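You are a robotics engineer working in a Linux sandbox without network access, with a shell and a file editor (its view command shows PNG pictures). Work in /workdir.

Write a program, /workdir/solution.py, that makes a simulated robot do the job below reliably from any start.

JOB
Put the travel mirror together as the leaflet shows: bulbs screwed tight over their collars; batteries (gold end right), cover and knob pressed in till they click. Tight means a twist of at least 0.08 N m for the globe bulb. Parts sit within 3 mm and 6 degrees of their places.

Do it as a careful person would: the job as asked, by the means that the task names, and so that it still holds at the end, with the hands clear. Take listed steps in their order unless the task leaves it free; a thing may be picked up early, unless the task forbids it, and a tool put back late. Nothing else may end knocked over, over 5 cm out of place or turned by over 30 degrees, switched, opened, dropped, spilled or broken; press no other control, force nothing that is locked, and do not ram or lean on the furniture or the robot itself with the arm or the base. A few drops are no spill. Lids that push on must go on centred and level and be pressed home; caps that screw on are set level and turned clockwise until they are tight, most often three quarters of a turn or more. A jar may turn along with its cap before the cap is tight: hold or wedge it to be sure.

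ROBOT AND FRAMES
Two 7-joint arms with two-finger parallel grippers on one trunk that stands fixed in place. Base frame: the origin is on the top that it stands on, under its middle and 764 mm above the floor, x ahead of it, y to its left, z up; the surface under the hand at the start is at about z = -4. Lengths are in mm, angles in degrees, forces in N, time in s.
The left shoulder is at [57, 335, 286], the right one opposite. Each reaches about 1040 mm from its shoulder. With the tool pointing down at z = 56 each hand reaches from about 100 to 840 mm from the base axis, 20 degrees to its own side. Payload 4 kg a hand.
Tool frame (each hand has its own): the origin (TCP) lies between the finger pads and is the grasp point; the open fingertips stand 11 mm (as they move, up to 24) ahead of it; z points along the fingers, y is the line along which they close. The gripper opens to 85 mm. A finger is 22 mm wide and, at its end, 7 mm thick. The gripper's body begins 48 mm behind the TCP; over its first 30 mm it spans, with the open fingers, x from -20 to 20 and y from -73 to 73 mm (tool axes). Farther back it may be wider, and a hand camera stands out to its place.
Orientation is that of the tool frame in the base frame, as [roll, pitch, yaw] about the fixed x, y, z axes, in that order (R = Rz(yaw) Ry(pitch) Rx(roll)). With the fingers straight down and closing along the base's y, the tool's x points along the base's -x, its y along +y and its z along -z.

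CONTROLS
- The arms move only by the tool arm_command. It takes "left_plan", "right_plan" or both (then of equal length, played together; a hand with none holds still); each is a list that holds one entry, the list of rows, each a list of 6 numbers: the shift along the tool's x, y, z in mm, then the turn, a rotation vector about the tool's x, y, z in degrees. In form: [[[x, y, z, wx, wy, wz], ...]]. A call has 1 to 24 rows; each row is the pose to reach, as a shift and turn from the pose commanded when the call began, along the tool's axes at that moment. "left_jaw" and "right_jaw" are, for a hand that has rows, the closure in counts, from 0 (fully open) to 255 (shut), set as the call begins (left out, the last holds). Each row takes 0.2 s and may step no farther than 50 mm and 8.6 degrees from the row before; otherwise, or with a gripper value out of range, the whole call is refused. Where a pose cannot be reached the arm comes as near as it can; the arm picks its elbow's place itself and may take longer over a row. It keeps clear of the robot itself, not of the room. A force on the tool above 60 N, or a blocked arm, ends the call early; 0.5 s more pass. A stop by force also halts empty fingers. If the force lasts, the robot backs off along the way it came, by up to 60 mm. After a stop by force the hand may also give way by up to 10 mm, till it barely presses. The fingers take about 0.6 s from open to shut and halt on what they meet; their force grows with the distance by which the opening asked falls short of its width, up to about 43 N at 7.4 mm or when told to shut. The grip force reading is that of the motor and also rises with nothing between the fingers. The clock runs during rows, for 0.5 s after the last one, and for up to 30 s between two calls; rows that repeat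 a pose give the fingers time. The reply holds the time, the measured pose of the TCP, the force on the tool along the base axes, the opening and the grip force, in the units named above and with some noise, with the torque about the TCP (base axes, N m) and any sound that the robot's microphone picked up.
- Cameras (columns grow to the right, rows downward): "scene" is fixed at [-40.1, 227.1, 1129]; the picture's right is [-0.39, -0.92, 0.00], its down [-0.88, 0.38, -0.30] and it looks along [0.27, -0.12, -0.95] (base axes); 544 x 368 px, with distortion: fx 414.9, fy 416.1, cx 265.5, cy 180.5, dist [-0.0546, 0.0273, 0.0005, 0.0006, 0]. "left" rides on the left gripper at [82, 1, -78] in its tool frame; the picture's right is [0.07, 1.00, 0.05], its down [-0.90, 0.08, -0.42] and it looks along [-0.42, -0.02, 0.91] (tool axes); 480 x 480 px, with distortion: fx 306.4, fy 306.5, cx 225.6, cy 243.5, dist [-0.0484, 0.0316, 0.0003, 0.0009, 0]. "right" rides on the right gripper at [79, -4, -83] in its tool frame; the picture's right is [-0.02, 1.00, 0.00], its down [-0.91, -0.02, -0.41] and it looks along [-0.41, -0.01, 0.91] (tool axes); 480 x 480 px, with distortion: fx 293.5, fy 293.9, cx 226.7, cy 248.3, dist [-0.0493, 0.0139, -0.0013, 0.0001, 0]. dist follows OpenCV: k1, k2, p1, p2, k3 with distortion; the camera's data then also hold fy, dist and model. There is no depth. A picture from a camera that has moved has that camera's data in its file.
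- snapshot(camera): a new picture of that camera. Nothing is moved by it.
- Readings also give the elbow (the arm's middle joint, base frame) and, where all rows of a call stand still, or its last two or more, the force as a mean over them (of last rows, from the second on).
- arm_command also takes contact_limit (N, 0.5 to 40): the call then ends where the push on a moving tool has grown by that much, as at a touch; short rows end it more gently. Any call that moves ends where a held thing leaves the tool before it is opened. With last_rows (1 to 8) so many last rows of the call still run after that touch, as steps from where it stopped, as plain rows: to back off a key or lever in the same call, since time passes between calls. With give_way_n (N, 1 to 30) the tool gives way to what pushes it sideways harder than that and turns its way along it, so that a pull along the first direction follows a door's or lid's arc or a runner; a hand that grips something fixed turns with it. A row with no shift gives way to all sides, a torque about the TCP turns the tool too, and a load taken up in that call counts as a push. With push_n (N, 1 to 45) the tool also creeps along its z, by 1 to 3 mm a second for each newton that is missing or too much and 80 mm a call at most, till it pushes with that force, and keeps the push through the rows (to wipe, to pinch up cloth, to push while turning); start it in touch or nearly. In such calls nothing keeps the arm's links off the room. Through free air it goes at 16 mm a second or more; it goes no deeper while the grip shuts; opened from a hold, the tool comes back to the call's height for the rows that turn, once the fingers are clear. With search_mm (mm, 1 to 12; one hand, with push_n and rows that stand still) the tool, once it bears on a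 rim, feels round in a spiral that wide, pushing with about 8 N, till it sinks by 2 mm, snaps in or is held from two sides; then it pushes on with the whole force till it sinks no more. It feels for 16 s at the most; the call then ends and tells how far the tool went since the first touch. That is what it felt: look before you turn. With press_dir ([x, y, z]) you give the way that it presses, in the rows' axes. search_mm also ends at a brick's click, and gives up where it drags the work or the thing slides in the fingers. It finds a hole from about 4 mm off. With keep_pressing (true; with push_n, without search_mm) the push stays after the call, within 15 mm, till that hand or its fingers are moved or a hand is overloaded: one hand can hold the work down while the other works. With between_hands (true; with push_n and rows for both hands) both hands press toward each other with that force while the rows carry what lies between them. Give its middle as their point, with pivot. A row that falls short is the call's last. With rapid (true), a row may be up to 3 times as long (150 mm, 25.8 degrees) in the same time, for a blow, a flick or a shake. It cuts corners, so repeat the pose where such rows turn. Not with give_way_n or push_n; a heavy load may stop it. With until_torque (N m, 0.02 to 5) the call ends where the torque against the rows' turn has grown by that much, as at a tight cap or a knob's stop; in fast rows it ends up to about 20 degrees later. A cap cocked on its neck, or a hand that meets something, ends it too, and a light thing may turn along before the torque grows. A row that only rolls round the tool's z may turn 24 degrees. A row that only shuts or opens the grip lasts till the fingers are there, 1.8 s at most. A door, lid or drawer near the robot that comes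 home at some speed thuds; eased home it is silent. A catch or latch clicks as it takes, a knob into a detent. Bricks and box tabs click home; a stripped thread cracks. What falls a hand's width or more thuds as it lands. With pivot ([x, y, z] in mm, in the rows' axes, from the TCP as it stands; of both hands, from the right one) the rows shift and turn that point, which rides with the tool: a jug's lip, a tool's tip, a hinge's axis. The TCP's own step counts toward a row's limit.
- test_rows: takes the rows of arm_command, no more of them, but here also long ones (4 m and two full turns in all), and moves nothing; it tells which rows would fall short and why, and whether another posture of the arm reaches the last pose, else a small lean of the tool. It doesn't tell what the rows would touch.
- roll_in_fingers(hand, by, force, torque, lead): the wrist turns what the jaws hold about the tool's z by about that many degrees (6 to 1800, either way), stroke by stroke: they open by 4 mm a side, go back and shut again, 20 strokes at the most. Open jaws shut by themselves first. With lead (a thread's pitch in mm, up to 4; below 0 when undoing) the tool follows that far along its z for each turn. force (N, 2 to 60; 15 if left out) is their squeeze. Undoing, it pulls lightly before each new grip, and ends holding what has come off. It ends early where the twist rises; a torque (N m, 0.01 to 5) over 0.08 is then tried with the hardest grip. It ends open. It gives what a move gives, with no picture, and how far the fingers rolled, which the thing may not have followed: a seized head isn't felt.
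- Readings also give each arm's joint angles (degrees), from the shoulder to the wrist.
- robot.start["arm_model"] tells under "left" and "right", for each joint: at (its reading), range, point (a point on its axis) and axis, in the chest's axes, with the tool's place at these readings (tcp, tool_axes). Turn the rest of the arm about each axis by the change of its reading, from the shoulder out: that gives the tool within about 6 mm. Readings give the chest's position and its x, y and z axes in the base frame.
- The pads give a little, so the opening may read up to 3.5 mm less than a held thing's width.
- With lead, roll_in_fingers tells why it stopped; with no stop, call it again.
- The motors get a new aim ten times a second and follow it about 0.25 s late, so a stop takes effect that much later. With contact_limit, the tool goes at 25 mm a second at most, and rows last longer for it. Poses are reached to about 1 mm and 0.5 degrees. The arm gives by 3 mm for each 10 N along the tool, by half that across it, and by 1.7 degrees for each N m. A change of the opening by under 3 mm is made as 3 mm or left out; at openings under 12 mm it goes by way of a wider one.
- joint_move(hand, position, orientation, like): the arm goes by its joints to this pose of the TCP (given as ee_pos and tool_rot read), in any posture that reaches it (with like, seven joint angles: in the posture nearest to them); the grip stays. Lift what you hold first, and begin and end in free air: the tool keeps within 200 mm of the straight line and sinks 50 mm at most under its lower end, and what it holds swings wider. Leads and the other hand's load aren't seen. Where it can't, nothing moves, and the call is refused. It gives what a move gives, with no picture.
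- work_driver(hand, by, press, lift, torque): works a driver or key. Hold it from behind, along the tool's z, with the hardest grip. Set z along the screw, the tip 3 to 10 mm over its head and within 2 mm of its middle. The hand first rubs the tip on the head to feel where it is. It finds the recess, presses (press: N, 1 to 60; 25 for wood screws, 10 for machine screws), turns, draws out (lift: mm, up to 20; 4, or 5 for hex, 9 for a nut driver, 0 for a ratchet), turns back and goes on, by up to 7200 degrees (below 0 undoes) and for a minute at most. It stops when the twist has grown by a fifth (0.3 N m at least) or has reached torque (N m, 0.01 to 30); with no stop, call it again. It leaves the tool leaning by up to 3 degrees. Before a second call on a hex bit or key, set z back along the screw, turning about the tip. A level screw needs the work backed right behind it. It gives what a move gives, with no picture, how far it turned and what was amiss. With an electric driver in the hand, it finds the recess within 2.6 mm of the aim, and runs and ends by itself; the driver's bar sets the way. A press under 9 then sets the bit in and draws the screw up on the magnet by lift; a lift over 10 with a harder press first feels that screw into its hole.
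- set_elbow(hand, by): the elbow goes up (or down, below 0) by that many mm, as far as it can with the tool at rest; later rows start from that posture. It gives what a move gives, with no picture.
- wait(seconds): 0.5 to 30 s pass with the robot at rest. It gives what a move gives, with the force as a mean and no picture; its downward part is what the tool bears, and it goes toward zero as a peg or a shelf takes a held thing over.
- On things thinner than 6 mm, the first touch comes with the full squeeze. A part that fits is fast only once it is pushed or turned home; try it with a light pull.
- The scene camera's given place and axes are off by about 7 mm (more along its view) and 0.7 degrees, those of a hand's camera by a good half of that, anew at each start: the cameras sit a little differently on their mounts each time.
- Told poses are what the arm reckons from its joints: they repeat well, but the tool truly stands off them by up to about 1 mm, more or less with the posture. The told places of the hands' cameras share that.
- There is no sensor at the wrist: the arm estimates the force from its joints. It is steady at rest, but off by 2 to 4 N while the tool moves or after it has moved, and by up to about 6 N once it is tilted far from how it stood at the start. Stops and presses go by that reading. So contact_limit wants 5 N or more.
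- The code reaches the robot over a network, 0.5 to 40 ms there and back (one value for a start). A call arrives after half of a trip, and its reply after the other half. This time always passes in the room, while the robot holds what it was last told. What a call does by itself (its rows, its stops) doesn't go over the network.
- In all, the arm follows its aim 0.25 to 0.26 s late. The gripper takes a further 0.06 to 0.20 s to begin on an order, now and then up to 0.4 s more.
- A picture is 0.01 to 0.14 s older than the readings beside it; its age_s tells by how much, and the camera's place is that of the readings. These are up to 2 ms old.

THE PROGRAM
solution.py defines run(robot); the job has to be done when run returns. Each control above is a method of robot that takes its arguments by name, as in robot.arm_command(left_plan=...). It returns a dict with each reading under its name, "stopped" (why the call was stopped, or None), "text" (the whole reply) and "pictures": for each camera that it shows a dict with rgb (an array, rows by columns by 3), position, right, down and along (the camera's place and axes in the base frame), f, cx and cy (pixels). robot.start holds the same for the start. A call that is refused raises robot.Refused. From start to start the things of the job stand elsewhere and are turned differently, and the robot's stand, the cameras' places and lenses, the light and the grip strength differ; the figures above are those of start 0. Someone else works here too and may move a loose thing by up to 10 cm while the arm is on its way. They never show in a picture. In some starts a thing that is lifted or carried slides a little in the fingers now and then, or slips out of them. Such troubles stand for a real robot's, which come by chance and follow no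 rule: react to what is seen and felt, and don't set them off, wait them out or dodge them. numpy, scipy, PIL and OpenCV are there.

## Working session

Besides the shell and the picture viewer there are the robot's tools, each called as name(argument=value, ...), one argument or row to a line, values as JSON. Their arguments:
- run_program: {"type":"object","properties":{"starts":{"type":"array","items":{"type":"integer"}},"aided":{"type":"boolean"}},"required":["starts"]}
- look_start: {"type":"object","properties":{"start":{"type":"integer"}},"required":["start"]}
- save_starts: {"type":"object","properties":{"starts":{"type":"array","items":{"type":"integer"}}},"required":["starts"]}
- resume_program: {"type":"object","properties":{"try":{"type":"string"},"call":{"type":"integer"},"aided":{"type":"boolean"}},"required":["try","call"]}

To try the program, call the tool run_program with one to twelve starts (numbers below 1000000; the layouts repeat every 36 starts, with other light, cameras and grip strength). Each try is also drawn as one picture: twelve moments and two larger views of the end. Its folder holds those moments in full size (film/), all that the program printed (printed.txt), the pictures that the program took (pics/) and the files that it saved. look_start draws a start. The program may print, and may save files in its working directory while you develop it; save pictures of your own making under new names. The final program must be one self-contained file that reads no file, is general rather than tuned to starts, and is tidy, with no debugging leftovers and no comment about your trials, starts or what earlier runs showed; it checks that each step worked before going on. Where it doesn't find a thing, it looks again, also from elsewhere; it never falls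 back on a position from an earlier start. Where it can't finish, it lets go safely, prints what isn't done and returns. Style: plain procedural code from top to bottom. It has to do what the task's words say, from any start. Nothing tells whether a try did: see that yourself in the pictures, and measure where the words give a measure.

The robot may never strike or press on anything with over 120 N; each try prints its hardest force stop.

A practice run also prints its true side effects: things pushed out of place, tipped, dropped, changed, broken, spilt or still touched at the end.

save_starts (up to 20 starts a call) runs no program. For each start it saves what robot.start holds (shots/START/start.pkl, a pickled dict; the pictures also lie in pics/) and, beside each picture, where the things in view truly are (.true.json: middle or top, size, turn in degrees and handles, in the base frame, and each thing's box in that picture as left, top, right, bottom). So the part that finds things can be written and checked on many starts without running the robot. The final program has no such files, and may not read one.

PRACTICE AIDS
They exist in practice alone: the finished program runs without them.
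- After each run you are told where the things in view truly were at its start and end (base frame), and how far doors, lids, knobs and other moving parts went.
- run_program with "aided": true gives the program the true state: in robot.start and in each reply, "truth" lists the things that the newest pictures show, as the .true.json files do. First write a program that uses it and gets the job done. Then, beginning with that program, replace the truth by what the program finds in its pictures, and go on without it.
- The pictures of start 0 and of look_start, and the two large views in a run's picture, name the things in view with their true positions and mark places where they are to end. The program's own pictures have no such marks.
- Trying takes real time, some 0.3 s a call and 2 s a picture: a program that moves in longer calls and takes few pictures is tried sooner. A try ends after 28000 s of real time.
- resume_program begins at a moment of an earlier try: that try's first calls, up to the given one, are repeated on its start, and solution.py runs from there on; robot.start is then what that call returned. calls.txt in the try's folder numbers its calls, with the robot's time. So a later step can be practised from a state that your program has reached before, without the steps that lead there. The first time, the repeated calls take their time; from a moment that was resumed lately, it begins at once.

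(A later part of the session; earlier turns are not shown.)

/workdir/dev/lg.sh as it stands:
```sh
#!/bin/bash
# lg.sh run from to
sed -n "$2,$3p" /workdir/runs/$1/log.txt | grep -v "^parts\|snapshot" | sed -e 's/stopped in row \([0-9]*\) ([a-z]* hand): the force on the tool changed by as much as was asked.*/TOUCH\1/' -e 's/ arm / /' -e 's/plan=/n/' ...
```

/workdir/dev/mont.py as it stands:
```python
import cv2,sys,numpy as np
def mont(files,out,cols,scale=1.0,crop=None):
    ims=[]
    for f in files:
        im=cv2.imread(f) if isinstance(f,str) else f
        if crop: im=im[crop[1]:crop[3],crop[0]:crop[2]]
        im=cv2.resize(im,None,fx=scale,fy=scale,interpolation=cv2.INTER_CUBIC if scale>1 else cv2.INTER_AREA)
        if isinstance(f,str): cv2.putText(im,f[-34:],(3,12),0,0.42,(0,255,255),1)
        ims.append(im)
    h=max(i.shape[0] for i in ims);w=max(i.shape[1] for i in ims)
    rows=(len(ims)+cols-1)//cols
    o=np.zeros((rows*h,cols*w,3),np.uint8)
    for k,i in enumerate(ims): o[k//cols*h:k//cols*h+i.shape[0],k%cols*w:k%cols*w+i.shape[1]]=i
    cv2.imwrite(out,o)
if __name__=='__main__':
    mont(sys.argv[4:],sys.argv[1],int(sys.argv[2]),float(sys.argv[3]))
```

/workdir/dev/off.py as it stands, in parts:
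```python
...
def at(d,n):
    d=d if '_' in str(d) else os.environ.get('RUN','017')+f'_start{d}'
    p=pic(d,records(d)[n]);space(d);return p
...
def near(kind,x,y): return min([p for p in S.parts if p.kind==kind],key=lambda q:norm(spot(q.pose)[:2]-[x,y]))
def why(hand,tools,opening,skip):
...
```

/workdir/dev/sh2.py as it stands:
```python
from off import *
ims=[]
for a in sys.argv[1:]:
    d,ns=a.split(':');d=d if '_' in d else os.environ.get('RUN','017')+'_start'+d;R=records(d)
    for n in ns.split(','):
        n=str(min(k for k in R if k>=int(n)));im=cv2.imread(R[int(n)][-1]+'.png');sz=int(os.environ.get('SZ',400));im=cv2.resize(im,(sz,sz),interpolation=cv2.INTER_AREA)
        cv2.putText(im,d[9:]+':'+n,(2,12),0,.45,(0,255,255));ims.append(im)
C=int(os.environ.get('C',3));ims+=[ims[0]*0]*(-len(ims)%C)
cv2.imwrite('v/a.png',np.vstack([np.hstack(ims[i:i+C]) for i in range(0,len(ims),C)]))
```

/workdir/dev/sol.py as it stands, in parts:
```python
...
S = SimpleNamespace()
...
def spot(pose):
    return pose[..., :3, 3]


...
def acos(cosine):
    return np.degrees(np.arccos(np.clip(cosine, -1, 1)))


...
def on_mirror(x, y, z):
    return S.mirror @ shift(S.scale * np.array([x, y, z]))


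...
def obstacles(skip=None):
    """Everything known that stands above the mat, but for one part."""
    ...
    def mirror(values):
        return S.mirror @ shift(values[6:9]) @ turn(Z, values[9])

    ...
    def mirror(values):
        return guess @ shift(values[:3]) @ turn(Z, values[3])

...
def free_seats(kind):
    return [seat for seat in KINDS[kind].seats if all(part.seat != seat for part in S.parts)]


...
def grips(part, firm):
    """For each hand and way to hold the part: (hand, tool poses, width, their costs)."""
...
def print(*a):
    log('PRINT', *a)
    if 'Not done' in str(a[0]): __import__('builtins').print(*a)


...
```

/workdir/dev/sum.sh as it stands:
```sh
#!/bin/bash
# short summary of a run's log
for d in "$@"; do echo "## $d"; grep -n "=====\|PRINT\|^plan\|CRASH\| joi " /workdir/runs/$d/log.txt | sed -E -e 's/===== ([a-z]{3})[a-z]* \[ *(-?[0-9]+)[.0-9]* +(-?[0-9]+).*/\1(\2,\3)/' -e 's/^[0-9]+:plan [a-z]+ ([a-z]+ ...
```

```bash
cd /workdir; cat dev/src/80_handle.py; sed -n '/^def hidden/,/^def match_mirror/p' dev/src/50_mirror.py | head -90
```

```text
# ---------------------------------------------------------------- taking and setting down

def inspect(part, seats):
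    """Looks closely at a loose part and measures it, in doubt from more sides. Returns the pictures."""
    way = direct_plan(part, seats)
    hand, roll = (way.hand, wrist_roll(way.hand, way.tool)) if way else (None, None)
    pictures = [look_at(spot(part.pose), 260 if part.kind == "cover" else 220, hand, roll, S.poor_views[-2:])]
    scan(pictures[0])
    if any(other is part for other in S.parts):
        if part.kind == "bulb":
            follow_tray(pictures[0])
            plain = norm(spot(tray_holes() - part.pose), axis=1).min() < 7
        else:
            plain = not on_an_edge(part) and inside(FRAME, S.mirror, spot(part.pose)[None]) < 0
        if plain and part.pose[2, 2] > 0.95 and not part.failures and measure(part, pictures) > 0.8:
            return pictures
        for _ in range(1 + on_its_side(part)):
            earlier = [picture.told for picture in pictures]
            pictures.append(look_at(spot(part.pose), 220, S.working, roll, earlier))
        if measure(part, pictures) > 0.4:
            return pictures
    S.poor_views.append(pictures[0].told)
    scan(look_at(spot(part.pose), 330, not_from=S.poor_views[-1:]))
    raise RuntimeError(f"the {part.kind} is not where it was seen")


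def take(part, way, pictures):
    """Grips the part as planned, after a last look from just above it, and lifts it."""
    hand, before = way.hand, part.pose
    travel(hand, raised(way.tool, 45), way.width + 22, then=way.tool)
    pictures = [other for other in pictures if other.camera == hand or len(pictures) > 1] + [photograph(hand)]
    spreads = [2, 2, 1 if part.kind == "bulb" else 0.02, 0.01, 0.01, 3 * (part.kind in LONG) + 0.01]
    shape = BALL if part.kind == "bulb" else None
    pose, shares = adjust(part.kind, before, pictures, spreads, (7, 5, 3, 2), shape)
    log("  last look", spot(pose - before), turn_vector(pose @ inv(before))[2], shares, off_truth(part.kind, pose))  #dev
    if shares[-1] < (0.3 if part.failures else 0.45):
        scan(look_at(spot(before), 280))
        part.grips.append(way.tool)
        raise RuntimeError(f"the {part.kind} is no longer where it was")
    part.pose, tool = pose, pose @ inv(before) @ way.tool
    part.grips.append(tool)
    if move(hand, raised(tool, 32), tool, opening=way.width + 10, contact_limit=9):
        raise RuntimeError(f"the fingers met something on their way to the {part.kind}")
    move(hand, opening=0, rest=1)
    if not -4 < reading(hand, "opening") - way.width < 2.5:
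        raise RuntimeError(f"the fingers did not close on the {part.kind}'s sides")
    S.held, S.in_hand = part, shift(spot(inv(measured(hand)) @ tool) * (X + Z)) @ inv(tool) @ pose
    if move(hand, raised(tool, 20), contact_limit=12):
        raise RuntimeError(f"the {part.kind} is held fast")
    part.grips = []


def check_grip(picture):
    """Measures how the held part sits in the fingers, as it may have slid."""
    part, believed = S.held, S.in_hand
    to_camera = inv(S.mount[picture.camera] @ S.eye[picture.camera])
    shape, pitches = (BALL, [0]) if part.kind == "bulb" else (KINDS[part.kind].shape, [0, -10, 10])
    spreads = [1.5, 0.3, 0.6, 0.01, 0.01 if part.kind == "bulb" else 1.5, 0.01]
    fits = []
    for x, z, pitch in [(x, z, pitch) for x in (0, -4, 4) for z in (0, -3, 3) for pitch in pitches]:
        start = shift([x, 0, z]) @ turned(believed, turn(Y, pitch))

        def in_hand(values):
            return shift(values[:3]) @ turned(start, turn(values[3:6]))

        view = picture, shape, lambda values: to_camera @ scaled(in_hand(values))
        values, shares = fit([view], spreads, (6, 4, 3, 2))
        nearer = abs(norm(spot(to_camera @ in_hand(values))) - norm(spot(to_camera @ believed)))  # hardly seen
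        fits.append((shares[0] + 0.05 * (not fits) + 0.05 * (not pitch) - 0.025 * nearer, in_hand(values)))
        if fits[0][0] > 0.9:
            break
    share, found = max(fits, key=lambda result: result[0])
    log("  in hand", spot(believed), "moved", spot(found - believed), turn_vector(found @ inv(believed)), float(share), len(fits))  #dev
    if share > 0.6:
        has_turned = norm(turn_vector(found @ inv(believed))) > 3
        S.in_hand = found if has_turned else shift(spot(found - believed)) @ believed
    part.pose = picture.tool @ S.in_hand


def lower(hand, place, limit=9):
    """Lowers the held part into a place until it bears. Returns how high above it that was."""
    tool = place @ inv(S.in_hand)
    if posture(hand, tool).spare < -10:
        raise RuntimeError(f"the {S.held.kind} sits askew in the fingers")
    free_move(hand, raised(tool, 26), step=25, rest=1)
    move(hand, raised(tool, -1.5), contact_limit=limit)
    return height_over(hand, place)


def height_over(hand, place):
    log("  over place", spot(measured(hand) @ S.in_hand - place))  #dev
    return (measured(hand) @ S.in_hand - place)[2, 3]


def feel_in(hand, place):
    """Feels round for the opening with the held part. Returns how high above its place it then is."""
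    move(hand, rest=1, push_n=9, search_mm=4, press_dir=(-S.aim[hand][2, :3]).tolist())
    ease(hand)
    return height_over(hand, place)


def ease(hand):
    """Takes the push off what the hand bears on."""
    move(hand, raised(S.aim[hand], measured(hand)[2, 3] - S.aim[hand][2, 3]), step=8)


def let_go(hand):
    if S.held:
        S.held.pose, S.held = measured(hand) @ S.in_hand, None
    move(hand, opening=reading(hand, "opening") + 9, rest=1)
    S.aim[hand] = measured(hand)
    move(hand, raised(S.aim[hand], 50), step=17)


def set_down(hand, place, in_hole):
    """Carries the held part to a place on the ground or in the tray, and leaves it there."""
    tool = place @ inv(S.in_hand)
    travel(hand, raised(tool, 55), then=tool)
    picture, local = photograph(hand), inv(S.tray) @ place
    check_grip(picture)
    if in_hole:
        follow_tray(picture)
        place = S.tray @ local
    if lower(hand, place, 7) > 5 and in_hole and feel_in(hand, place) > 5:
        raise RuntimeError("the bulb does not go into the tray's hole")
    let_go(hand)


# ---------------------------------------------------------------- fitting the parts

def push_in(hand, place):
    """Pushes a held battery, cover or knob into its seat, as hard as the grip allows."""
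    kind, height = S.held.kind, lower(hand, place)
    if height > {"battery": 8, "knob": 5, "cover": 2.8}[kind] and "snap" not in S.sounds:
        height = feel_in(hand, place)
    if "snap" not in S.sounds:
        if height > 8:
            raise RuntimeError(f"the {kind} does not go into its seat")
        move(hand, raised(S.aim[hand], -height - 8), step=2.5, contact_limit=18)
        height_over(hand, place)  #dev
    ease(hand)


def press_home(part):
    """Presses on a part with the shut fingertips, harder and harder, until it clicks."""
    top = spot(raised(part.pose, S.scale * part.seat[2]))
    tips_down = DOWN @ shift(-Z * fingertip(0))
    leans = turn(Y, [0, 8, 16]) @ shift(np.outer([0, -10, -10], X))  # the tips' lower edge on the middle
    tools = combined(shift(top), turn(Z, np.arange(0, 360, 15)), leans, tips_down)
    hand, above = best_tool(raised(tools, 18), 0, None, lambda hand, tools: (
        acos(-tools[:, 2, 2]) * (1 + part.failures) + norm(turn_vector(inv(S.aim[hand]) @ tools), axis=1) / 30))
    travel(hand, above, 0)
    move(hand, raised(above, -24), contact_limit=8)
    touch = measured(hand)  #dev
    for force in (22, 34, 44, 52):
        if "snap" not in S.sounds:
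            deeper = (force - max(reading(hand, "force")[2], 0)) / 3.3
            move(hand, raised(S.aim[hand], -deeper), step=3, rest=1)
    log("  pressed", float(touch[2, 3] - above[2, 3] + 18), float(measured(hand)[2, 3] - above[2, 3] + 18), S.sounds)  #dev
    move(hand, raised(above, 25), step=15)


def start_thread(hand, place):
    """Sets the held bulb in its socket and gives it a first half turn, so that the thread takes."""
    if lower(hand, place, 7) > 12.5 * S.scale and feel_in(hand, place) > 12.5 * S.scale:
        raise RuntimeError("the bulb does not go into its socket")
    tool = S.aim[hand]
    axis = shift(spot(tool @ S.in_hand))
    tools = axis @ turn(Z, -np.arange(8, 190, 8)) @ inv(axis) @ tool
    reachable = posture(hand, tools).spare > min(0, posture(hand, tool).spare)
    move(hand, *tools[:max(np.argmin(np.r_[reachable, False]), 1)], push_n=5, until_torque=0.3)
    height_over(hand, place)  #dev
    ease(hand)


def tighten(part):
    """Screws a started bulb in from above, stroke by stroke, until it withstands the twist four times."""
    width, lead = S.scale * KINDS["bulb"].width, S.scale * THREAD_LEAD
    from_above = turn(Z, np.arange(0, 360, 15)) @ DOWN @ shift(Z * (10 - fingertip(width)))
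    hand, tool = best_tool(part.pose @ from_above, width + 8, part, lambda hand, tools: (
        abs(OUTWARD[hand] * wrist_roll(hand, tools) + 105) / 20))
    grip = inv(part.pose) @ tool
    travel(hand, raised(tool, 48), width + 16, then=tool)
    check_seat(part)
    tool = part.pose @ grip
    if pose_gap(S.aim[hand], raised(tool, 48)) > 15:
        travel(hand, raised(tool, 48), width + 16, then=tool)
    if move(hand, raised(tool, 32), tool, opening=width + 8, contact_limit=9):
        raise RuntimeError("the fingers met something on their way to the bulb")
    withstood = 0
    for _ in range(14):
        move(hand, opening=width - 4, rest=1)
        if reading(hand, "grip_force") < 5:
            raise RuntimeError("the fingers did not close on the bulb")
        sweep = np.clip(165 - OUTWARD[hand] * reading(hand, "joint angles")[6], 60, 280)
        angles = np.linspace(0, sweep, 13)
        stroke = raised(tool @ turn(Z, angles), -lead * angles / 360)
        stopped = move(hand, *raised(stroke[1:], -0.7), angle=23.9, until_torque=TIGHT)
        done = pose_gap(stroke, measured(hand)).argmin()
        sunk = lead * angles[done] / 360
        tool, part.proud = raised(tool, -min(sunk, part.proud + 1)), max(part.proud - sunk, -1)
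        withstood *= angles[done] < 50
        while "torque" in (stopped or ""):
            withstood += 1
            if withstood == 4:
                part.proud = 0
                let_go(hand)
                return
            stopped = move(hand, S.aim[hand] @ turn(Z, 18), angle=3.1, until_torque=TIGHT)
        move(hand, stroke[done], opening=width + 7)
        move(hand, *tool @ turn(Z, angles[done::-1]), angle=23.9)
    raise RuntimeError("the bulb does not get tight")


def check_seat(part):
    """Makes sure that the part is seen in its seat, if need be from elsewhere. Returns how high it stands."""
    shape, views = BALL if part.kind == "bulb" else None, []
    set_mirror(S.mirror)
    while len(views) < 4:
        picture = look_at(spot(part.pose), 220, S.working, not_from=views) if views else photograph(S.working)
        views.append(picture.told)
        if not follow_mirror(picture, part.seat) and len(views) == 2:
            find_mirror_again()
        pose, shares = adjust(part.kind, part.pose, [picture], [1] * 6, (9, 6, 3, 2), shape)
        offset = spot(inv(part.pose) @ pose)
        log("  in seat", part.kind, offset, shares, off_truth(part.kind, part.pose))  #dev
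        if shares[0] > 0.5 and norm(offset[:2]) < 4:
            return offset[2]
    part.seat, part.done = None, False
    raise RuntimeError(f"the {part.kind} is not in its seat")


def hidden(points, eyes):
    """Whether something tall stands between each point and its eye."""
    way = points[..., None, :] + unit(eyes - points)[..., None, :] * np.arange(16, 300, 6)[:, None]
    tall = [(frame, half, radius) for frame, half, radius in obstacles() if abs(frame[2, :3]) @ half > 35]
    return (distance(way, tall) < 4).any(-1)


def look_at(point, span, hand=None, roll=None, not_from=()):
    """Takes a picture of the point from about that far away, if possible with that hand and wrist roll."""
    choices = []
    for other, stretch in [(other, stretch) for other in HANDS for stretch in (1, 1.25, 1.6)]:
        if S.held and other != S.working or min([cost for cost, _, _ in choices] + [99]) < 30 * (stretch - 1):
            continue
        tools, cost = views_of(other, point, span * stretch)
        wanted = reading(other, "joint angles")[6] if roll is None else roll
        cost += abs(wrist_roll(other, tools) - wanted) / (120 if roll is None else 12)
        cost += 1.5 * (other != S.working) + 60 * (hand not in (None, other)) + 30 * (stretch - 1)
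        for camera in not_from:
            apart = acos(unit(spot(tools @ S.mount[other]) - point) @ unit(spot(camera) - point))
            cost += 12 * np.maximum(1 - apart / 36, 0)
        choices += [(cost[i], other, tools[i]) for i in np.argsort(cost)[:2] if np.isfinite(cost[i])]
    for _, other, tool in sorted(choices, key=lambda choice: choice[0])[:5]:
        if attempt(travel, other, tool, None if S.held else FULL_OPENING):
            return photograph(other)
    raise RuntimeError("no hand can look at that place")


def calibrate(hand, pictures):
    """Fits the mirror's pose and scale together with how the camera sits on the hand."""
    pads = [(np.array([[-11, y, -20], [-11, y, 11], [8, y, 11]]), -1, True) for y in (-42.65, 42.65)]

    def eye(values):
        return S.eye[hand] @ nudge(values)

    def mirror(values):
        return S.mirror @ shift(values[6:9]) @ turn(Z, values[9])

    def mirror_view(k, picture):
        def placing(values):
            arm_error, size = shift(values[11 + 3 * k:14 + 3 * k]), np.diag([*[S.scale + values[10]] * 3, 1])
            return inv(picture.told @ eye(values)) @ arm_error @ mirror(values) @ size
        return picture, mirror_shape(False), placing

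    def pad_views(offset):
        wholes = [with_mask(picture, np.ones_like(picture.clear)) for picture in pictures]
        return [(whole, pads, lambda values: inv(S.mount[hand] @ eye(values) @ offset)) for whole in wholes]

    def pad_share(offset):
        return fit(pad_views(offset), [1, 1, 0.02, 0.01, 0.01, 0.01], (5, 3, 2))[1].sum()

    views = [mirror_view(k, picture) for k, picture in enumerate(pictures)]
    spreads = np.r_[[4] * 3, [0.5] * 3, [10] * 3, 3, 0.04, [0.3] * 3 * len(pictures)]
    values, shares = fit(views, spreads, (14, 11, 9, 7, 5, 3))
    log("calibrate", hand, values[:11], values[-1], shares)  #dev
    if np.median(shares) < 0.6:
        return False
    S.eye[hand], S.mirror, S.scale = eye(values), mirror(values), S.scale + values[10]
    # Seen from above, a higher camera looks like a lower mirror: the finger pads tell them apart.
    offset = max(shift(np.outer(np.arange(-16, 17, 2), [0, -0.17, 1])), key=pad_share)
    S.eye[hand], S.mirror = S.eye[hand] @ offset, raised(S.mirror, -offset[2, 3])
    values, shares = fit(views + pad_views(np.eye(4)), spreads, (6, 4, 3, 2, 2))
    log("calibrate", hand, float(offset[2, 3]), values[:11], values[-1], shares)  #dev
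    S.eye[hand], S.mirror, S.scale = eye(values), mirror(values), S.scale + values[10]
    S.kit = S.tray = S.mirror
    log("mirror", spot(S.mirror), float(atan2(S.mirror[1, 0], S.mirror[0, 0])), float(S.scale * 320))  #dev
    return shares[:len(views)].min() > 0.75 and np.median(shares[len(views):]) > 0.4


def settle_on_mirror(picture, guess, height_spread):
    """The mirror's pose near a rough guess, and the share of its outline that the picture confirms."""
    def mirror(values):
        return guess @ shift(values[:3]) @ turn(Z, values[3])

    view = picture, mirror_shape(True), lambda values: inv(viewpoint(picture)) @ scaled(mirror(values))
    values, shares = fit([view], [10, 10, height_spread, 3], (12, 9, 6, 4, 3))
    log("settle", values, shares)  #dev
    return mirror(values), shares[0]


def match_mirror(picture, middle, half, heights):
```

```bash
cd /workdir; dev/lg.sh 028_start246 215 260 200; ls runs/028_start246 | head -30
```

```text
pressed 2.40 -2.00 snap
#172 t283 r n4 p [248.5, 198.3, 109.0] F [-1 -1 -1] Tz 0.08 op 0.0/32 j [68 45 -4 78 3 58 18]
follow [ 0.25 -0.24 -0.95 -0.01 0.18] [0.87]
follow [-0.05 0.03 -0.15 0.02 0.2 ] [0.92]
in seat battery [0.92 0.08 0.26] [0.94]
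===== battery [ 390.12 -108.54 14.47] -> [ 58.7 -106. 7. ]
#175 t287 r n14,jaw=0 p [352.0, -150.6, 143.4] F [ 2 0 -2] Tz 0.12 op 85.3/0 j [ 25 13 -1 129 -13 29 39]
measured battery [ 389.28 -107.29 15.48] 0.00 [0.87]
PRINT Trouble: no way was found to take the battery
===== battery [ 389.28 -107.29 15.48] -> [ 58.7 -106. 7. ]
#178 t304 r n4,jaw=0 p [351.8, -149.7, 144.2] F [ 2 -2 -3] Tz 0.00 op 85.3/0 j [ 25 13 -1 129 -13 29 39]
#179 t305 r n1 p [349.2, -148.6, 144.8] F [ 2 -2 -2] Tz -0.07 op 85.3/0 j [ 25 13 -1 129 -13 29 38]
#182 t309 r n12,jaw=0 p [347.7, -104.6, 150.9] F [ 0 -3 0] Tz 0.13 op 85.3/0 j [ 56 21 -1 119 33 47 33]
free fit -2.71 1.14 [0.91 0.9 ] flat [0.57 0.68]
measured battery [ 389.08 -107.34 13.07] 1.00 [0.91 0.9 ]
PRINT Trouble: no way was found to take the battery
===== battery [ 389.08 -107.34 15.48] -> [ 58.7 -106. 7. ]
#185 t327 r n12,jaw=0 p [349.3, -148.6, 145.2] F [ 0 -2 0] Tz 0.15 op 85.3/0 j [ 23 13 -3 129 -12 29 38]
#188 t331 r n12,jaw=0 p [347.9, -104.5, 150.1] F [ 0 -2 -2] Tz 0.08 op 85.3/0 j [ 56 21 -1 119 33 46 33]
free fit -9.86 11.93 [0.89 0.64] flat [0.91 0.3 ]
measured battery [ 388.97 -107.32 15.48] 0.00 [0.91 0.3 ]
#191 t336 r n23,jaw=0 p [448.7, -168.9, 245.1] F [-1 0 0] Tz 0.18 op 85.3/0 j [ 24 27 24 90 -29 82 -29]
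PRINT Trouble: the battery is not where it was seen
===== battery [ 389.16 -107.43 14.67] -> [ 58.7 -106. 7. ]
#194 t340 r n12,jaw=0 p [372.6, -134.1, 152.6] F [ 0 -2 0] Tz 0.13 op 85.3/0 j [ 32 16 22 130 -53 36 -35]
#197 t345 r n15,jaw=0 p [333.6, -123.7, 144.2] F [ 2 -2 -1] Tz 0.14 op 85.3/0 j [ 53 12 17 131 -6 26 -7]
free fit -3.71 0.51 [0.92 0.88] flat [0.5 0.86]
measured battery [ 389.27 -107.42 11.79] 0.29 [0.92 0.88]
PRINT Trouble: no way was found to take the battery
===== battery [ 389.27 -107.42 15.48] -> [ 58.7 -106. 7. ]
#200 t364 r n15,jaw=0 p [348.5, -104.8, 150.5] F [ 0 -2 -2] Tz 0.04 op 85.3/0 j [ 62 21 7 119 30 45 36]
calls.txt
film
film.png
log.txt
pics
printed.txt
rec.pkl
solution.py
st_124.pkl
st_148.pkl
st_173.pkl
st_176.pkl
st_183.pkl
st_192.pkl
st_198.pkl
st_204.pkl
st_210.pkl
st_219.pkl
st_225.pkl
st_231.pkl
st_237.pkl
st_243.pkl
st_249.pkl
st_255.pkl
st_265.pkl
st_271.pkl
st_277.pkl
st_283.pkl
st_289.pkl
st_295.pkl
```

```bash
cd /workdir; RUN=028 C=2 SZ=480 python3 dev/sh2.py 246:176 246:183 246:192 246:198; cat dev/off.py; cat dev/src/95_dev.py | head -70
```

```text
import sys,glob,json,os; sys.path.insert(0,'/workdir/dev')
import sol
from sol import *
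from mont import mont
from builtins import print
def records(d):
    out={};f=open(f'/workdir/runs/{d}/rec.pkl','rb');files=sorted([x for x in glob.glob(f'/workdir/runs/{d}/pics/*.png') if '/000_' not in x],key=lambda x:int(os.path.basename(x).split('_')[0]))
    while True:
        try: r=pickle.load(f)
        except Exception: return out
        if len(out)<len(files): out[r[0]]=(*r,files[len(out)][:-4])
def pic(d,rec,restore=True):
    n,cam,state,truth,b=rec
    keep=dict(vars(S))
    shot=json.load(open(b+'.json'));shot['rgb']=cv2.imread(b+'.png')[...,::-1].copy()
    vars(S).update(copy.deepcopy(state));S.robot=SimpleNamespace(snapshot=lambda camera:{'pictures':{cam:shot}})
    if not callable(getattr(S,'unknown',0)): space(d)
    if not hasattr(S,"refused"): S.refused={h:[] for h in HANDS}
    for q in S.parts: vars(q).setdefault("grips",[])
    p=photograph(cam);p.raw=shot['rgb'];p.truth=truth;p.number=n
    if not restore: vars(S).update(keep)
    return p
def draw(p,items,c=None,half=None,sc=1,mask=False):
    im=np.ascontiguousarray(p.raw[...,::-1])
    if mask: im[p.clear==0,0]=200
    if c is None: c=np.array(im.shape[1::-1])/2;half=c
    half=np.ones(2)*half
    im=cv2.warpAffine(im,np.array([[sc,0,sc*(half[0]-c[0])],[0,sc,sc*(half[1]-c[1])]],float),(int(2*half[0]*sc),int(2*half[1]*sc)),flags=cv2.INTER_CUBIC)
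    for it in items:
        shape,pose=it[:2];pl=inv(viewpoint(p))@scaled(pose)
        for q in through_lens(p,apply(pl,outline(p,shape,pl)[0])):
            u,v=np.round((q-c+half)*sc).astype(int)
            if 0<=u<im.shape[1] and 0<=v<im.shape[0]: im[v:v+1+(sc>1.5),u:u+1+(sc>1.5)]=it[2] if len(it)>2 else (0,255,0)
    return im
CAL=pickle.load(open('/workdir/dev/cal.pkl','rb'))
NAME={'battery':'battery','cover':'battery cover','knob':'dimmer knob','collar':'chrome collar','bulb':'globe bulb'}
SURVEYS=['013_start25']+[os.path.basename(d) for d in sorted(glob.glob('/workdir/runs/014*'))]
def survey_pics(d):
    R=records(d);st=pickle.load(open(f'/workdir/runs/{d}/st_survey.pkl','rb'))
    ps=[pic(d,R[n]) for _,n in st['pictures']];vars(S).update(st)
    for h in HANDS: S.eye[h],S.mirror,S.scale=CAL[d,h]
    S.kit=S.tray=S.mirror;T=[]
    for r in R.values():
        for t in r[3] or []:
            if not any(t['name']==u['name'] and norm(np.subtract(t['centre'],u['centre']))<5 for u in T): T.append(t)
    return ps,T
def centre(kind,pose): return spot(pose)-(8*S.scale*pose[:3,2] if kind=='bulb' else 0)
def nearest(T,kind,pose):
    c=[t for t in T if t['name']==NAME[kind]]
    return min(c,key=lambda t:norm(centre(kind,pose)-t['centre'])) if c else dict(centre=[9999]*3,tilt=0,yaw=0)
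def crop(p,kind,pose,size=96,txt='',ol=True):
    h=(34 if kind!='cover' else 130)*p.focal[0]/norm(spot(pose-viewpoint(p)))
    im=draw(p,[(KINDS[kind].shape,pose)] if ol else [],project(p,centre(kind,pose)[None])[0],h,size/2/h+1e-6)
    cv2.putText(im,txt,(1,9),0,.33,(0,255,255));return im
def oldpic(f,hand,op=85.3):
    r=pickle.load(open(f,'rb'));shot=list(r['pictures'].values())[0] if 'pictures' in r else r
    S.robot=SimpleNamespace(snapshot=lambda camera:{'pictures':{hand:shot}});S.reply[hand+'_opening']=op
    p=photograph(hand);p.raw=shot['rgb'];return p
def wire(p,things,im=None,col=(0,255,0)):
    im=np.ascontiguousarray(p.raw[...,::-1]) if im is None else im
    for frame,half,r in things:
        if half[0]==0 and half[1]==0:
            L=[circle(r,z,count=24) for z in np.linspace(-half[2],half[2],int(half[2]/40)+2)];L=[np.r_[l,l[:1]] for l in L]
        else:
            c=box(-half[0]-r,half[0]+r,-half[1]-r,half[1]+r,-half[2],half[2]);L=[np.linspace(c[a],c[b],12) for a in range(8) for b in range(a) if bin(a^b).count('1')==1]
        for l in L:
            q=apply(inv(viewpoint(p))@frame,l);ok=q[:,2]>np.hypot(q[:,0],q[:,1])/1.3
            if ok.sum()>1: cv2.polylines(im,[through_lens(p,q[ok]).round().astype(np.int32)],False,col,1)
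    return im
def at(d,n):
    d=d if '_' in str(d) else os.environ.get('RUN','017')+f'_start{d}'
    p=pic(d,records(d)[n]);space(d);return p
def space(d):
    f=f'/workdir/runs/{d}/st_survey.pkl'
    S.unknown=(os.path.exists(f) and pickle.load(open(f,'rb')).get('space')) or (lambda p:100+0*p[...,0])
def near(kind,x,y): return min([p for p in S.parts if p.kind==kind],key=lambda q:norm(spot(q.pose)[:2]-[x,y]))
def why(hand,tools,opening,skip):
    arm=posture(hand,tools);m,r=robot_balls(hand,tools,opening)
    out=[]
    ob=obstacles(skip)
    D=np.array([(distance(m,[o])-r).min(1) for o in ob])
    for i in range(len(tools)):
        out.append(f"sp{arm.spare[i]:.0f} j7 {arm.joints[i,6]:.0f} room {D[:,i].min():.1f}@{D[:,i].argmin()} above {(m[i,:,2]-r-ground_level(m[i])).min():.1f} doubt {(S.unknown(m[i])-r).min():.0f}")
    return out


import pickle, time, copy
np.set_printoptions(precision=2, suppress=True, linewidth=250)
DEV = SimpleNamespace(file=None, calls=0, pics=[], t0=time.time())


def log(*a):
    line = ' '.join(' '.join(f'{x:.2f}' if isinstance(x, float) else str(x) for x in a).split())
    if DEV.file: DEV.file.write(line + '\n')
    elif getattr(DEV, 'echo', 0): __import__('builtins').print(line)


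def print(*a):
    log('PRINT', *a)
    if 'Not done' in str(a[0]): __import__('builtins').print(*a)


def off_truth(kind, pose):
    name = {'battery': 'battery', 'cover': 'battery cover', 'knob': 'dimmer knob', 'collar': 'chrome collar', 'bulb': 'globe bulb'}[kind]
    c = spot(pose) - (8 * S.scale * pose[:3, 2] if kind == 'bulb' else 0)
    T = [t for t in getattr(DEV, 'truth', None) or [] if t['name'] == name]
    if not T: return ''
    t = min(T, key=lambda t: norm(c - t['centre']))
    return f"TRUE err {(c - t['centre']).round(1)} tilt {t['tilt']}"


def dump(name, **extra):
    def light(v):
        if isinstance(v, SimpleNamespace) and hasattr(v, 'rgb'): return ('pic', v.number)
        if isinstance(v, list) and v and isinstance(v[0], SimpleNamespace) and hasattr(v[0], 'rgb'): return [light(x) for x in v]
        return v
    if DEV.file:
        pickle.dump({k: light(v) for k, v in {**vars(S), **extra}.items() if k not in ('robot', 'unknown')}, open(f'st_{name}.pkl', 'wb'))


_photograph = photograph


def photograph(camera):
    p = _photograph(camera)
    p.number = DEV.calls
    if DEV.file:
        state = {k: v for k, v in vars(S).items() if k not in ('robot', 'unknown', 'dark', 'pictures', 'overview')}
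        state['reply'] = {k: v for k, v in S.reply.items() if k not in ('pictures', 'text')}
        pickle.dump((p.number, camera, state, DEV.truth), DEV.rec); DEV.rec.flush()
    return p


def recorder(robot):
    DEV.file = open('log.txt', 'w', buffering=1)
    DEV.rec = open('rec.pkl', 'wb')

    def wrap(name):
        def call(**kw):
            try:
                r = getattr(robot, name)(**kw)
            except robot.Refused as e:
                DEV.calls += 1
                log(f'#{DEV.calls}', name, 'REFUSED', e)
                raise
            DEV.calls += 1
            if name == 'snapshot':
                DEV.truth = r.get('truth')
                log(f'#{DEV.calls} snapshot', kw['camera'])
            elif name == 'test_rows':
                if 'fall short' in r['text']: log(f'#{DEV.calls} test', r['text'][:260])
            else:
                h = kw.get('hand') or ('left' if 'left_plan' in kw else 'right' if 'right_plan' in kw else S.working or 'left')
                extra = [l[:170] for l in r['text'].split('\n') if not l.startswith(('t:', 'left_', 'right_', 'chest', 'stopped', 'truth')) and 'joints allow' not in l]
```

View /workdir/v/a.png

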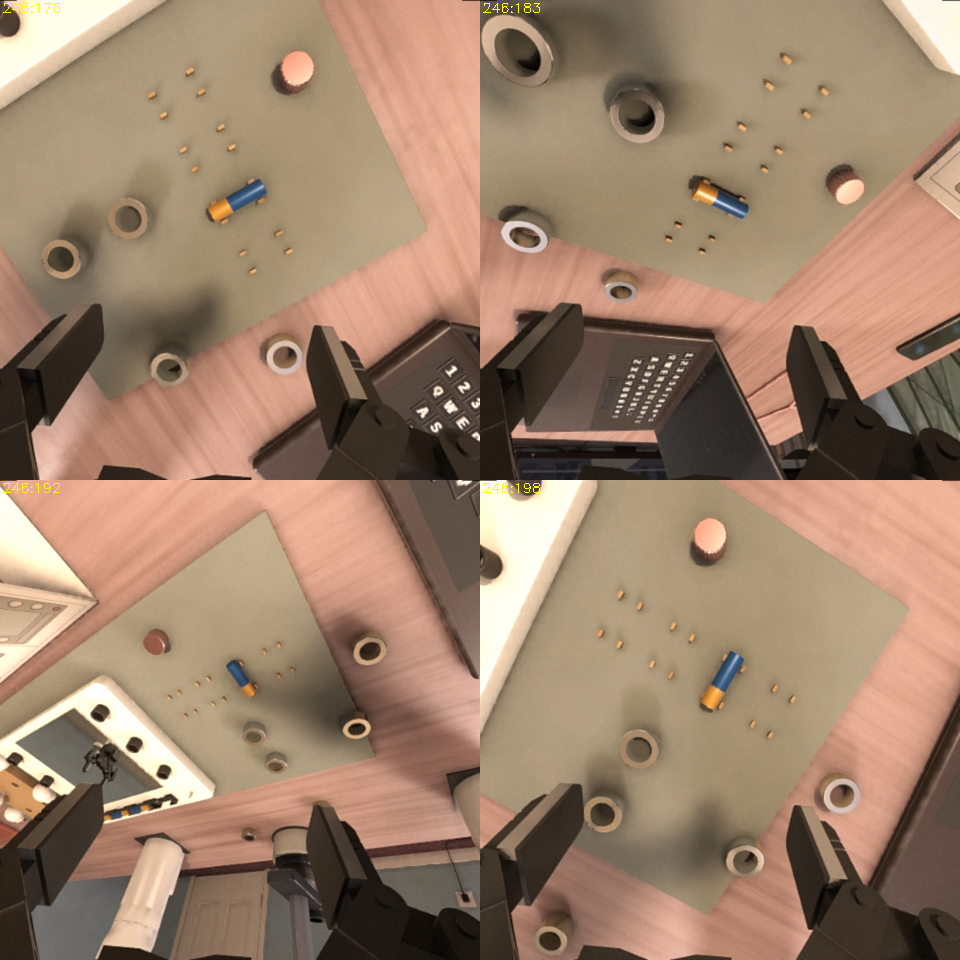

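```bash
cd /workdir/dev; export OMP_NUM_THREADS=1; cat > /tmp/a.py <<'E'
from off import *
p=at('028_start246',176)
print(S.mirror.round(2), S.scale)
print([(q.kind,spot(q.pose).round(),q.seat,round(q.share,2)) for q in S.parts])
b=near('battery',390,-108)
seats=free_seats('battery');print(seats,[spot(on_mirror(*s)) for s in seats])
ch=grips(b,True)
print([(h,len(t),c.min().round(1)) for h,t,w,c in ch])
for h,t,w,c in ch[:40]:
    ends=on_mirror(*seats[0])[None]@(inv(b.pose)@t)
    if acos(-ends[0,2,2])<13: print(h,acos(-ends[:,2,2]).round(),why(h,ends,w+8,b))
ob=obstacles(b);print(len(ob))
E
PYTHONPATH=. python3 /tmp/a.py; cd ..; dev/sum.sh 028_start246 | cut -c1-600; grep -n "^mirror\|^calib" runs/028_start246/log.txt
```

```text
## 028_start246
110:bat(433,-222) seat-rc71l17 152:bat(389,-57) seat-rc6l0 186:bat(389,-13) seat-rc7l0 221:bat(390,-108) 226:<<no way was found to take the battery>> 227:bat(389,-107) 236:<<no way was found to take the battery>> 237:bat(389,-107) 248:<<the battery is not where it was seen>> 249:bat(389,-107) 257:<<no way was found to take the battery>> 258:bat(389,-107) 266:<<no way was found to take the battery>> 267:bat(385,-107) 275:<<no way was found to take the battery>> 276:===== search battery 286:bat(390,-107) 295:<<no way was found to take the battery>> 296:bat(384,-102) 304:<<no way was found to tak
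40:calibrate right [ 2.06 0.61 -0.19 -0.07 -0.28 -0.06 0.9 -0.35 0.63 -0.01 -0.01] 0.30 [1. 1. 0.99]
41:calibrate right -8.00 [-0.89 -0.26 -2.13 -0.08 0.13 -0.02 0.03 0.27 -7.76 0.07 0.03] 0.30 [0.99 1. 0.99 0.48 0.47 0.48]
42:mirror [347.77 198.93 26.82] -90.48 302.11
54:calibrate left [-4.34 -4.54 -0.69 -0.46 -0.49 0.29 0.97 0.51 5.18 -0.55 -0.01] 0.21 [1. 1. 0.99]
55:calibrate left 2.00 [-0.54 -1.04 0.08 -0.02 0.11 -0.34 -0.9 0.1 -0.43 0.35 0. ] 0.21 [1. 1. 0.99 0.47 0.49 0.49]
56:mirror [348.38 198.84 29.57] -90.68 300.56Traceback (most recent call last):
  File "/tmp/a.py", line 1, in <module>
    from off import *
  File "/workdir/dev/off.py", line 2, in <module>
    import sol
  File "/workdir/dev/sol.py", line 9, in <module>
    import cv2
ModuleNotFoundError: No module named 'cv2'
```

```bash
cd /workdir/dev; export OMP_NUM_THREADS=1; echo $PYTHONPATH; PYTHONPATH=.:$PYTHONPATH python3 /tmp/a.py; sed -n 1,12p ../runs/028_start246/printed.txt | cut -c1-300
```

```text
[[ -0.01   1.     0.   346.83]
 [ -1.    -0.01   0.   199.32]
 [  0.     0.     1.    26.96]
 [  0.     0.     0.     1.  ]] 0.9392448811772073
[('bulb', array([392., 502.,  45.]), None, np.float64(1.0)), ('bulb', array([452., 376.,  28.]), None, np.float64(0.8)), ('bulb', array([328., 551.,  28.]), None, np.float64(0.86)), ('bulb', array([449., 599.,  28.]), None, np.float64(0.75)), ('bulb', array([510., 533.,  27.]), None, np.float64(0.89)), ('cover', array([248., 484.,  20.]), None, np.float64(1.0)), ('bulb', array([354., 382.,  27.]), None, np.float64(0.82)), ('battery', array([248., 308.,  34.]), (-114.7, -106, 7.0), np.float64(1.0)), ('collar', array([246., -76.,  16.]), None, np.float64(0.92)), ('collar', array([ 359., -244.,    6.]), None, np.float64(0.96)), ('collar', array([310., -77.,  16.]),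 None, np.float64(0.96)), ('battery', array([248., 254.,  34.]), (-56.900000000000006, -106, 7.0), np.float64(0.85)), ('battery', array([ 390., -109.,   14.]), None, np.float64(0.92)), ('collar', array([ 272., -201.,   15.]), None, np.float64(1.0)), ('battery', array([247., 199.,  34.]), (0.8999999999999915, -106, 7.0), np.float64(0.97)), ('knob', array([474., -47.,  15.]), None, np.float64(0.82)), ('collar', array([102., -89.,   8.]), None, np.float64(0.95)), ('collar', array([62., 82.,  7.]), None, np.float64(0.93))]
[(58.699999999999974, -106, 7.0)] [array([246.8 , 145.05,  33.54])]
[('right', 2, np.float64(0.2)), ('right', 2, np.float64(0.3)), ('right', 1, np.float64(0.5)), ('right', 2, np.float64(0.5)), ('right', 2, np.float64(0.8)), ('right', 2, np.float64(1.2)), ('right', 2, np.float64(1.7)), ('right', 2, np.float64(2.9)), ('right', 1, np.float64(3.7)), ('left', 2, np.float64(4.3)), ('left', 2, np.float64(4.4)), ('left', 2, np.float64(4.4)), ('left', 2, np.float64(4.6)), ('left', 2, np.float64(5.0)), ('left', 2, np.float64(5.2)), ('left', 2, np.float64(5.4)), ('left', 2, np.float64(6.5)), ('left', 2, np.float64(6.8)), ('left', 2, np.float64(9.2)), ('left', 2, np.float64(9.3))]
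right [6. 6.] ['sp36 j7 -162 room 2.9@10 above 0.3 doubt 38', 'sp42 j7 26 room 2.9@10 above 0.3 doubt 38']
right [0. 0.] ['sp39 j7 -159 room 2.9@10 above 0.3 doubt 38', 'sp39 j7 21 room 2.9@10 above 0.3 doubt 38']
right [12.] ['sp45 j7 34 room 2.9@10 above 0.3 doubt 38']
right [6. 6.] ['sp42 j7 -154 room 2.9@10 above 0.3 doubt 38', 'sp36 j7 18 room 2.9@10 above 0.3 doubt 38']
right [12. 12.] ['sp45 j7 -146 room 2.9@10 above 0.3 doubt 38', 'sp34 j7 16 room 2.9@10 above 0.3 doubt 38']
left [6. 6.] ['sp4 j7 80 room 2.9@10 above 0.3 doubt 38', 'sp50 j7 -149 room 2.9@10 above 0.3 doubt 38']
left [0. 0.] ['sp26 j7 46 room 2.9@10 above 0.3 doubt 38', 'sp26 j7 -134 room 2.9@10 above 0.3 doubt 38']
left [12. 12.] ['sp-16 j7 136 room 2.9@10 above 0.3 doubt 38', 'sp68 j7 -156 room 2.9@10 above 0.3 doubt 38']
left [6. 6.] ['sp50 j7 31 room 2.9@10 above 0.3 doubt 38', 'sp4 j7 -100 room 2.9@10 above 0.3 doubt 38']
left [12. 12.] ['sp68 j7 24 room 2.9@10 above 0.3 doubt 38', 'sp-16 j7 -44 room 2.9@10 above 0.3 doubt 38']
64
Not done: 1 x battery.
Not done: 1 x cover.
Not done: 1 x knob.
Not done: 6 x collar.
Not done: 6 x bulb.
```

```bash
cd /workdir; sed -n '/^def match_mirror/,$p' dev/src/50_mirror.py; grep -n -A16 "^def ground_level" dev/src/*.py; grep -n -A8 "^def set_mirror" dev/src/*.py
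```

```text
def match_mirror(picture, middle, half, heights):
    """The best fit of the mirror within that far of the middle, and at these heights above it."""
    guesses = [guess for height in heights for guess in mirror_guesses(picture, middle + height * Z, half)[:3]]
    fits = [settle_on_mirror(picture, guess, np.ptp(heights) / 6 + 0.3) for guess in guesses]
    return max(fits, key=lambda result: result[1])


def set_mirror(pose):
    S.mirror = pose
    for part in S.parts:
        if part.seat:
            part.pose = raised(on_mirror(*part.seat), part.proud)


def follow_mirror(picture, seat):
    """Refines the mirror's pose near a seat. False if the picture doesn't show it where expected."""
    picture = without(picture, [part for part in S.parts if part.seat and part.kind in ON_TOP])
    to_camera, start, pivot = inv(viewpoint(picture)), S.mirror, shift(S.scale * np.array(seat))

    def mirror(values):
        return start @ pivot @ shift(values[:3]) @ turn(Z, values[3]) @ inv(pivot)

    rough, fine = (True, [2, 2, 0.3, 0.5], (9, 6, 4, 3)), (False, [0.5, 0.5, 0.15, 0.1], (3, 2, 2))
    for with_frame, spreads, reaches in (rough, fine):
        view = picture, mirror_shape(with_frame), lambda values: to_camera @ scaled(mirror(values))
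        values, shares = fit([view], spreads, reaches)
        log("  follow", values, shares)  #dev
        if with_frame and shares[0] < 0.5:
            return False
        start = mirror(values)
    set_mirror(start)
    return True


def find_mirror_again():
    picture = look_at(spot(S.mirror), 380, S.working)
    pose, share = settle_on_mirror(picture, S.mirror, 0.3)
    if share < 0.7:
        pose, share = match_mirror(picture, spot(S.mirror), 300, [0])
    if share < 0.5:
        raise RuntimeError("the mirror is not where it was")
    set_mirror(pose)


def follow_tray(picture):
    """Refines the tray's pose from the holes that the picture shows."""
    shape = [(circle(7.5, TRAY_LEVEL, hole), -1, False) for hole in TRAY_HOLES]
    to_camera, pivot = inv(viewpoint(picture)), shift(S.scale * np.r_[np.mean(TRAY_HOLES, 0), 0])

    def tray(values):
        return S.tray @ pivot @ shift(values[:3]) @ turn(Z, values[3]) @ inv(pivot)

    view = without(picture, loose("bulb")), shape, lambda values: to_camera @ scaled(tray(values))
    values, shares = fit([view], [2, 2, 0.1, 1], (8, 5, 3, 2))
    log("  tray", values, shares)  #dev
    if shares[0] > 0.6:
        S.tray = tray(values)


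def map_space(pictures):
    """Maps the tall things beside the mat: space that the pictures show as dark, or far off and unseen."""
    cell = 12
    axes = [np.arange(low, high, cell) for low, high in ((-300, 1100), (-1100, 1100), (0, 420))]
    cells = np.stack(np.meshgrid(*axes, indexing="ij"), -1).astype(float)
    possible = likely = cells[..., 2] < 280
    if S.kit is not None:
        x, y, z = np.moveaxis(apply(inv(scaled(S.kit)), cells), -1, 0)
        possible, likely = (abs(x) > 350) & (y > MAT[2]) & (z < 235), abs(x) > (520 if pictures else 0)
    for picture in pictures:
        points, colours, seen = ground_view(picture, 0)
        table = np.median(colours[seen & (inside(MAT, S.kit, points) > -90)].max(1))
        dark = picture.clear * (picture.rgb.max(2) < 0.66 * table)
        for operation, size in ((cv2.MORPH_CLOSE, 15), (cv2.MORPH_OPEN, 7)):
            dark = cv2.morphologyEx(dark, operation, np.ones((size, size), np.uint8))
        _, labels, stats, _ = cv2.connectedComponentsWithStats(dark)
        light = ((labels == 0) | (stats[labels, cv2.CC_STAT_AREA] < 2000)).astype(np.uint8)
        local = apply(inv(viewpoint(picture)), cells[possible])
        pixels = through_lens(picture, local)
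        margin = sample(cv2.distanceTransform(light, cv2.DIST_L2, 5), pixels) * local[:, 2] / picture.focal[0]
        likely[possible] |= is_clear(picture, pixels)
        possible[possible] = (margin < cell / 2) | ~is_clear(picture, pixels)
    bodies = label(possible & likely)[0]
    log("bodies", np.sort(np.bincount(bodies.ravel()))[::-1][1:7])  #dev
    taken = (bodies > 0) & (np.bincount(bodies.ravel())[bodies] > 500)
    room = cell * (distance_transform_edt(~taken) - distance_transform_edt(taken) + taken)
    S.unknown = RegularGridInterpolator(axes, room, bounds_error=False, fill_value=100)


def find_mirror(x, y):
    """Looks down on that place from high above, and then straight at what seems to be the mirror."""
    middle = np.array([x, y, TABLE_HEIGHT - S.scale * TABLE_LEVEL])
    for span, half in ((490, 420), (430, 150)):
        picture = look_at(middle, span)
        pose, share = match_mirror(picture, middle, half, [-30, 0, 30])
        sight = spot(pose - viewpoint(picture))
        size = 1 + (middle[2] - pose[2, 3]) / sight[2]  # a smaller mirror looks like a lower one
        middle = spot(viewpoint(picture)) + size * sight
    rim = project(picture, apply(scaled(pose), rectangle(*FRAME, 0)))
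    if share < 0.6 or is_clear(picture, rim).mean() < 0.7:
        raise RuntimeError("the mirror is not there")
    S.scale *= size
    S.kit = S.tray = S.mirror = shift(middle - spot(pose)) @ pose


def measure_mirror():
    """Lets each hand look at the mirror from several sides, and sets all cameras right by it."""
    for hand in sorted(HANDS, key=lambda hand: hand != S.working):
        for span in (300, 350, 270):
            shots = []
            for roll in (-100, 100, 0):
                earlier = [shot.told for shot in shots]
                shots.append(look_at(spot(on_mirror(0, -10, 0)), span, hand, roll, earlier))
            if all(shot.camera == hand for shot in shots) and calibrate(hand, shots):
                break
        else:
            raise RuntimeError(f"the {hand} camera does not show the mirror clearly")
    scene = S.overview
    view = scene, mirror_shape(True), lambda values: inv(scene.told @ nudge(values)) @ scaled(S.mirror)
    S.eye["scene"] = nudge(fit([view], [7, 7, 10, 0.7, 0.7, 0.7], (12, 9, 6, 4, 3, 2))[0])


def survey():
    """Looks over each half of the mat: from high up for tall things, then closer for the parts."""
    def look_over(pictures, side, places, span):
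        for x, y in places:
            attempt(lambda: pictures.append(look_at(spot(on_kit(side * x, y, MAT_LEVEL)), span)))
        map_space(high + low)

    high, low = [], []
    for side in sorted((-1, 1), key=lambda side: norm(spot(on_kit(side, 0, 0)) - S.shoulder[S.working])):
        look_over(high, side, [(470, -70), (540, 90), (470, 260)], 460)
        look_over(low, side, [(390, 120), (390, -180), (130, -215), (130, 130)], 340)
    dump("survey", pictures=high + low, space=S.unknown)  #dev
    for picture in low:
        scan(picture)


dev/src/10_head.py:156:def ground_level(points):
dev/src/10_head.py-157-    """The height of the table, mat, tray or mirror under the points."""
dev/src/10_head.py-158-    if S.kit is None:
dev/src/10_head.py-159-        return 0 * points[..., 2]
dev/src/10_head.py-160-    level = np.select([inside(FRAME, S.mirror, points) > 0, inside(TRAY, S.tray, points) > 0,
dev/src/10_head.py-161-                       inside(MAT, S.kit, points) > 0], [0, TRAY_LEVEL, MAT_LEVEL], TABLE_LEVEL)
dev/src/10_head.py-162-    return S.kit[2, 3] + S.scale * level
dev/src/10_head.py-163-
dev/src/10_head.py-164-
dev/src/50_mirror.py:151:def set_mirror(pose):
dev/src/50_mirror.py-152-    S.mirror = pose
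dev/src/50_mirror.py-153-    for part in S.parts:
dev/src/50_mirror.py-154-        if part.seat:
dev/src/50_mirror.py-155-            part.pose = raised(on_mirror(*part.seat), part.proud)
dev/src/50_mirror.py-156-
dev/src/50_mirror.py-157-
dev/src/50_mirror.py-158-def follow_mirror(picture, seat):
dev/src/50_mirror.py-159-    """Refines the mirror's pose near a seat. False if the picture doesn't show it where expected."""
```

```bash
cd /workdir; for d in runs/02[678]*; do echo "$(basename $d) $(grep '^mirror' $d/log.txt | awk '{gsub(/[\[\]]/,""); printf "%s/%s  ", $4,$6}') | $(grep '^calibrate' $d/log.txt | grep -v 'calibrate [a-z]* \[' | sed -E 's/.*\] [-0-9.]+ \[(.*)\]/\1/' | awk '{printf "%s ", $(NF-1)}')"; done
```

```text
026_start216 24.63/301.98  25.86/300.74   | 0.42 0.47 
026_start217  | 
026_start218 29.98/314.69  29.42/316.62   | 0.45 0.48 
026_start219 27.97/315.60  27.62/315.17   | 0.48 0.48 
026_start220 22.67/319.63  24.44/318.18   | 0.48 0.48 
026_start221 30.05/315.83  30.56/315.07   | 0.48 0.47 
026_start222 21.06/299.72  19./301.41   | 0.44 0.47 
026_start223 25.35/307.55  25.33/307.23   | 0.49 0.47 
026_start224 27.56/295.96  27.05/296.88   | 0.48 0.41 
026_start225 27.77/316.13  27.41/316.48   | 0.46 0.48 
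026_start226 21.76/318.49  22.75/317.23   | 0.47 0.48 
026_start231 23.62/317.03  22.4/317.51   | 0.49 0.47 
027_start217 26.05/295.35  25.72/296.21   | 0.45 0.46 
027_start220 22.71/319.81  24.67/317.96   | 0.47 0.47 
027_start227 27.15/301.72  28.04/300.90   | 0.48 0.48 
027_start228 22.83/309.55  24.08/308.04   | 0.48 0.49 
027_start229 27.4/309.56  27.3/309.16   | 0.47 0.5 
027_start230 21.99/312.57  22.41/312.80   | 0.48 0.49 
027_start232 29.22/303.99  30.15/303.37   | 0.48 0.47 
027_start233 29.18/303.65  28.11/305.33   | 0.43 0.46 
027_start234 29.88/302.61  29.48/303.01   | 0.49 0.48 
027_start235 21.5/300.97  20.75/301.25   | 0.44 0.49 
027_start236 19.79/299.95  21.43/298.39   | 0.43 0.47 
027_start237 24.59/310.20  24.66/310.04   | 0.47 0.47 
028_start238 30.62/312.24  29.42/314.59   | 0.48 0.45 
028_start239 23.34/299.72  22.91/299.99   | 0.48 0.46 
028_start240 23.79/307.04  23.9/307.64   | 0.47 0.49 
028_start241 25.82/310.28  25.07/311.48   | 0.43 0.49 
028_start242 28.1/301.66  28.25/301.21   | 0.37 0.44 
028_start243 27.22/311.89  27.38/311.64   | 0.39 0.45 
028_start244 28.9/318.75  28.99/318.24   | 0.47 0.43 
028_start245 24.78/301.67  25.72/300.59  25.54/300.83  24.92/301.59   | 0.49 0.48 0.48 0.46 
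028_start246 26.82/302.11  29.57/300.56   | 0.47 0.49 
028_start247 21.18/310.83  21.74/310.45   | 0.49 0.49 
028_start248 27.8/316.49  27.79/316.89   | 0.49 0.44 
028_start249 28.38/300.34  29.17/299.22   | 0.46 0.44 
```

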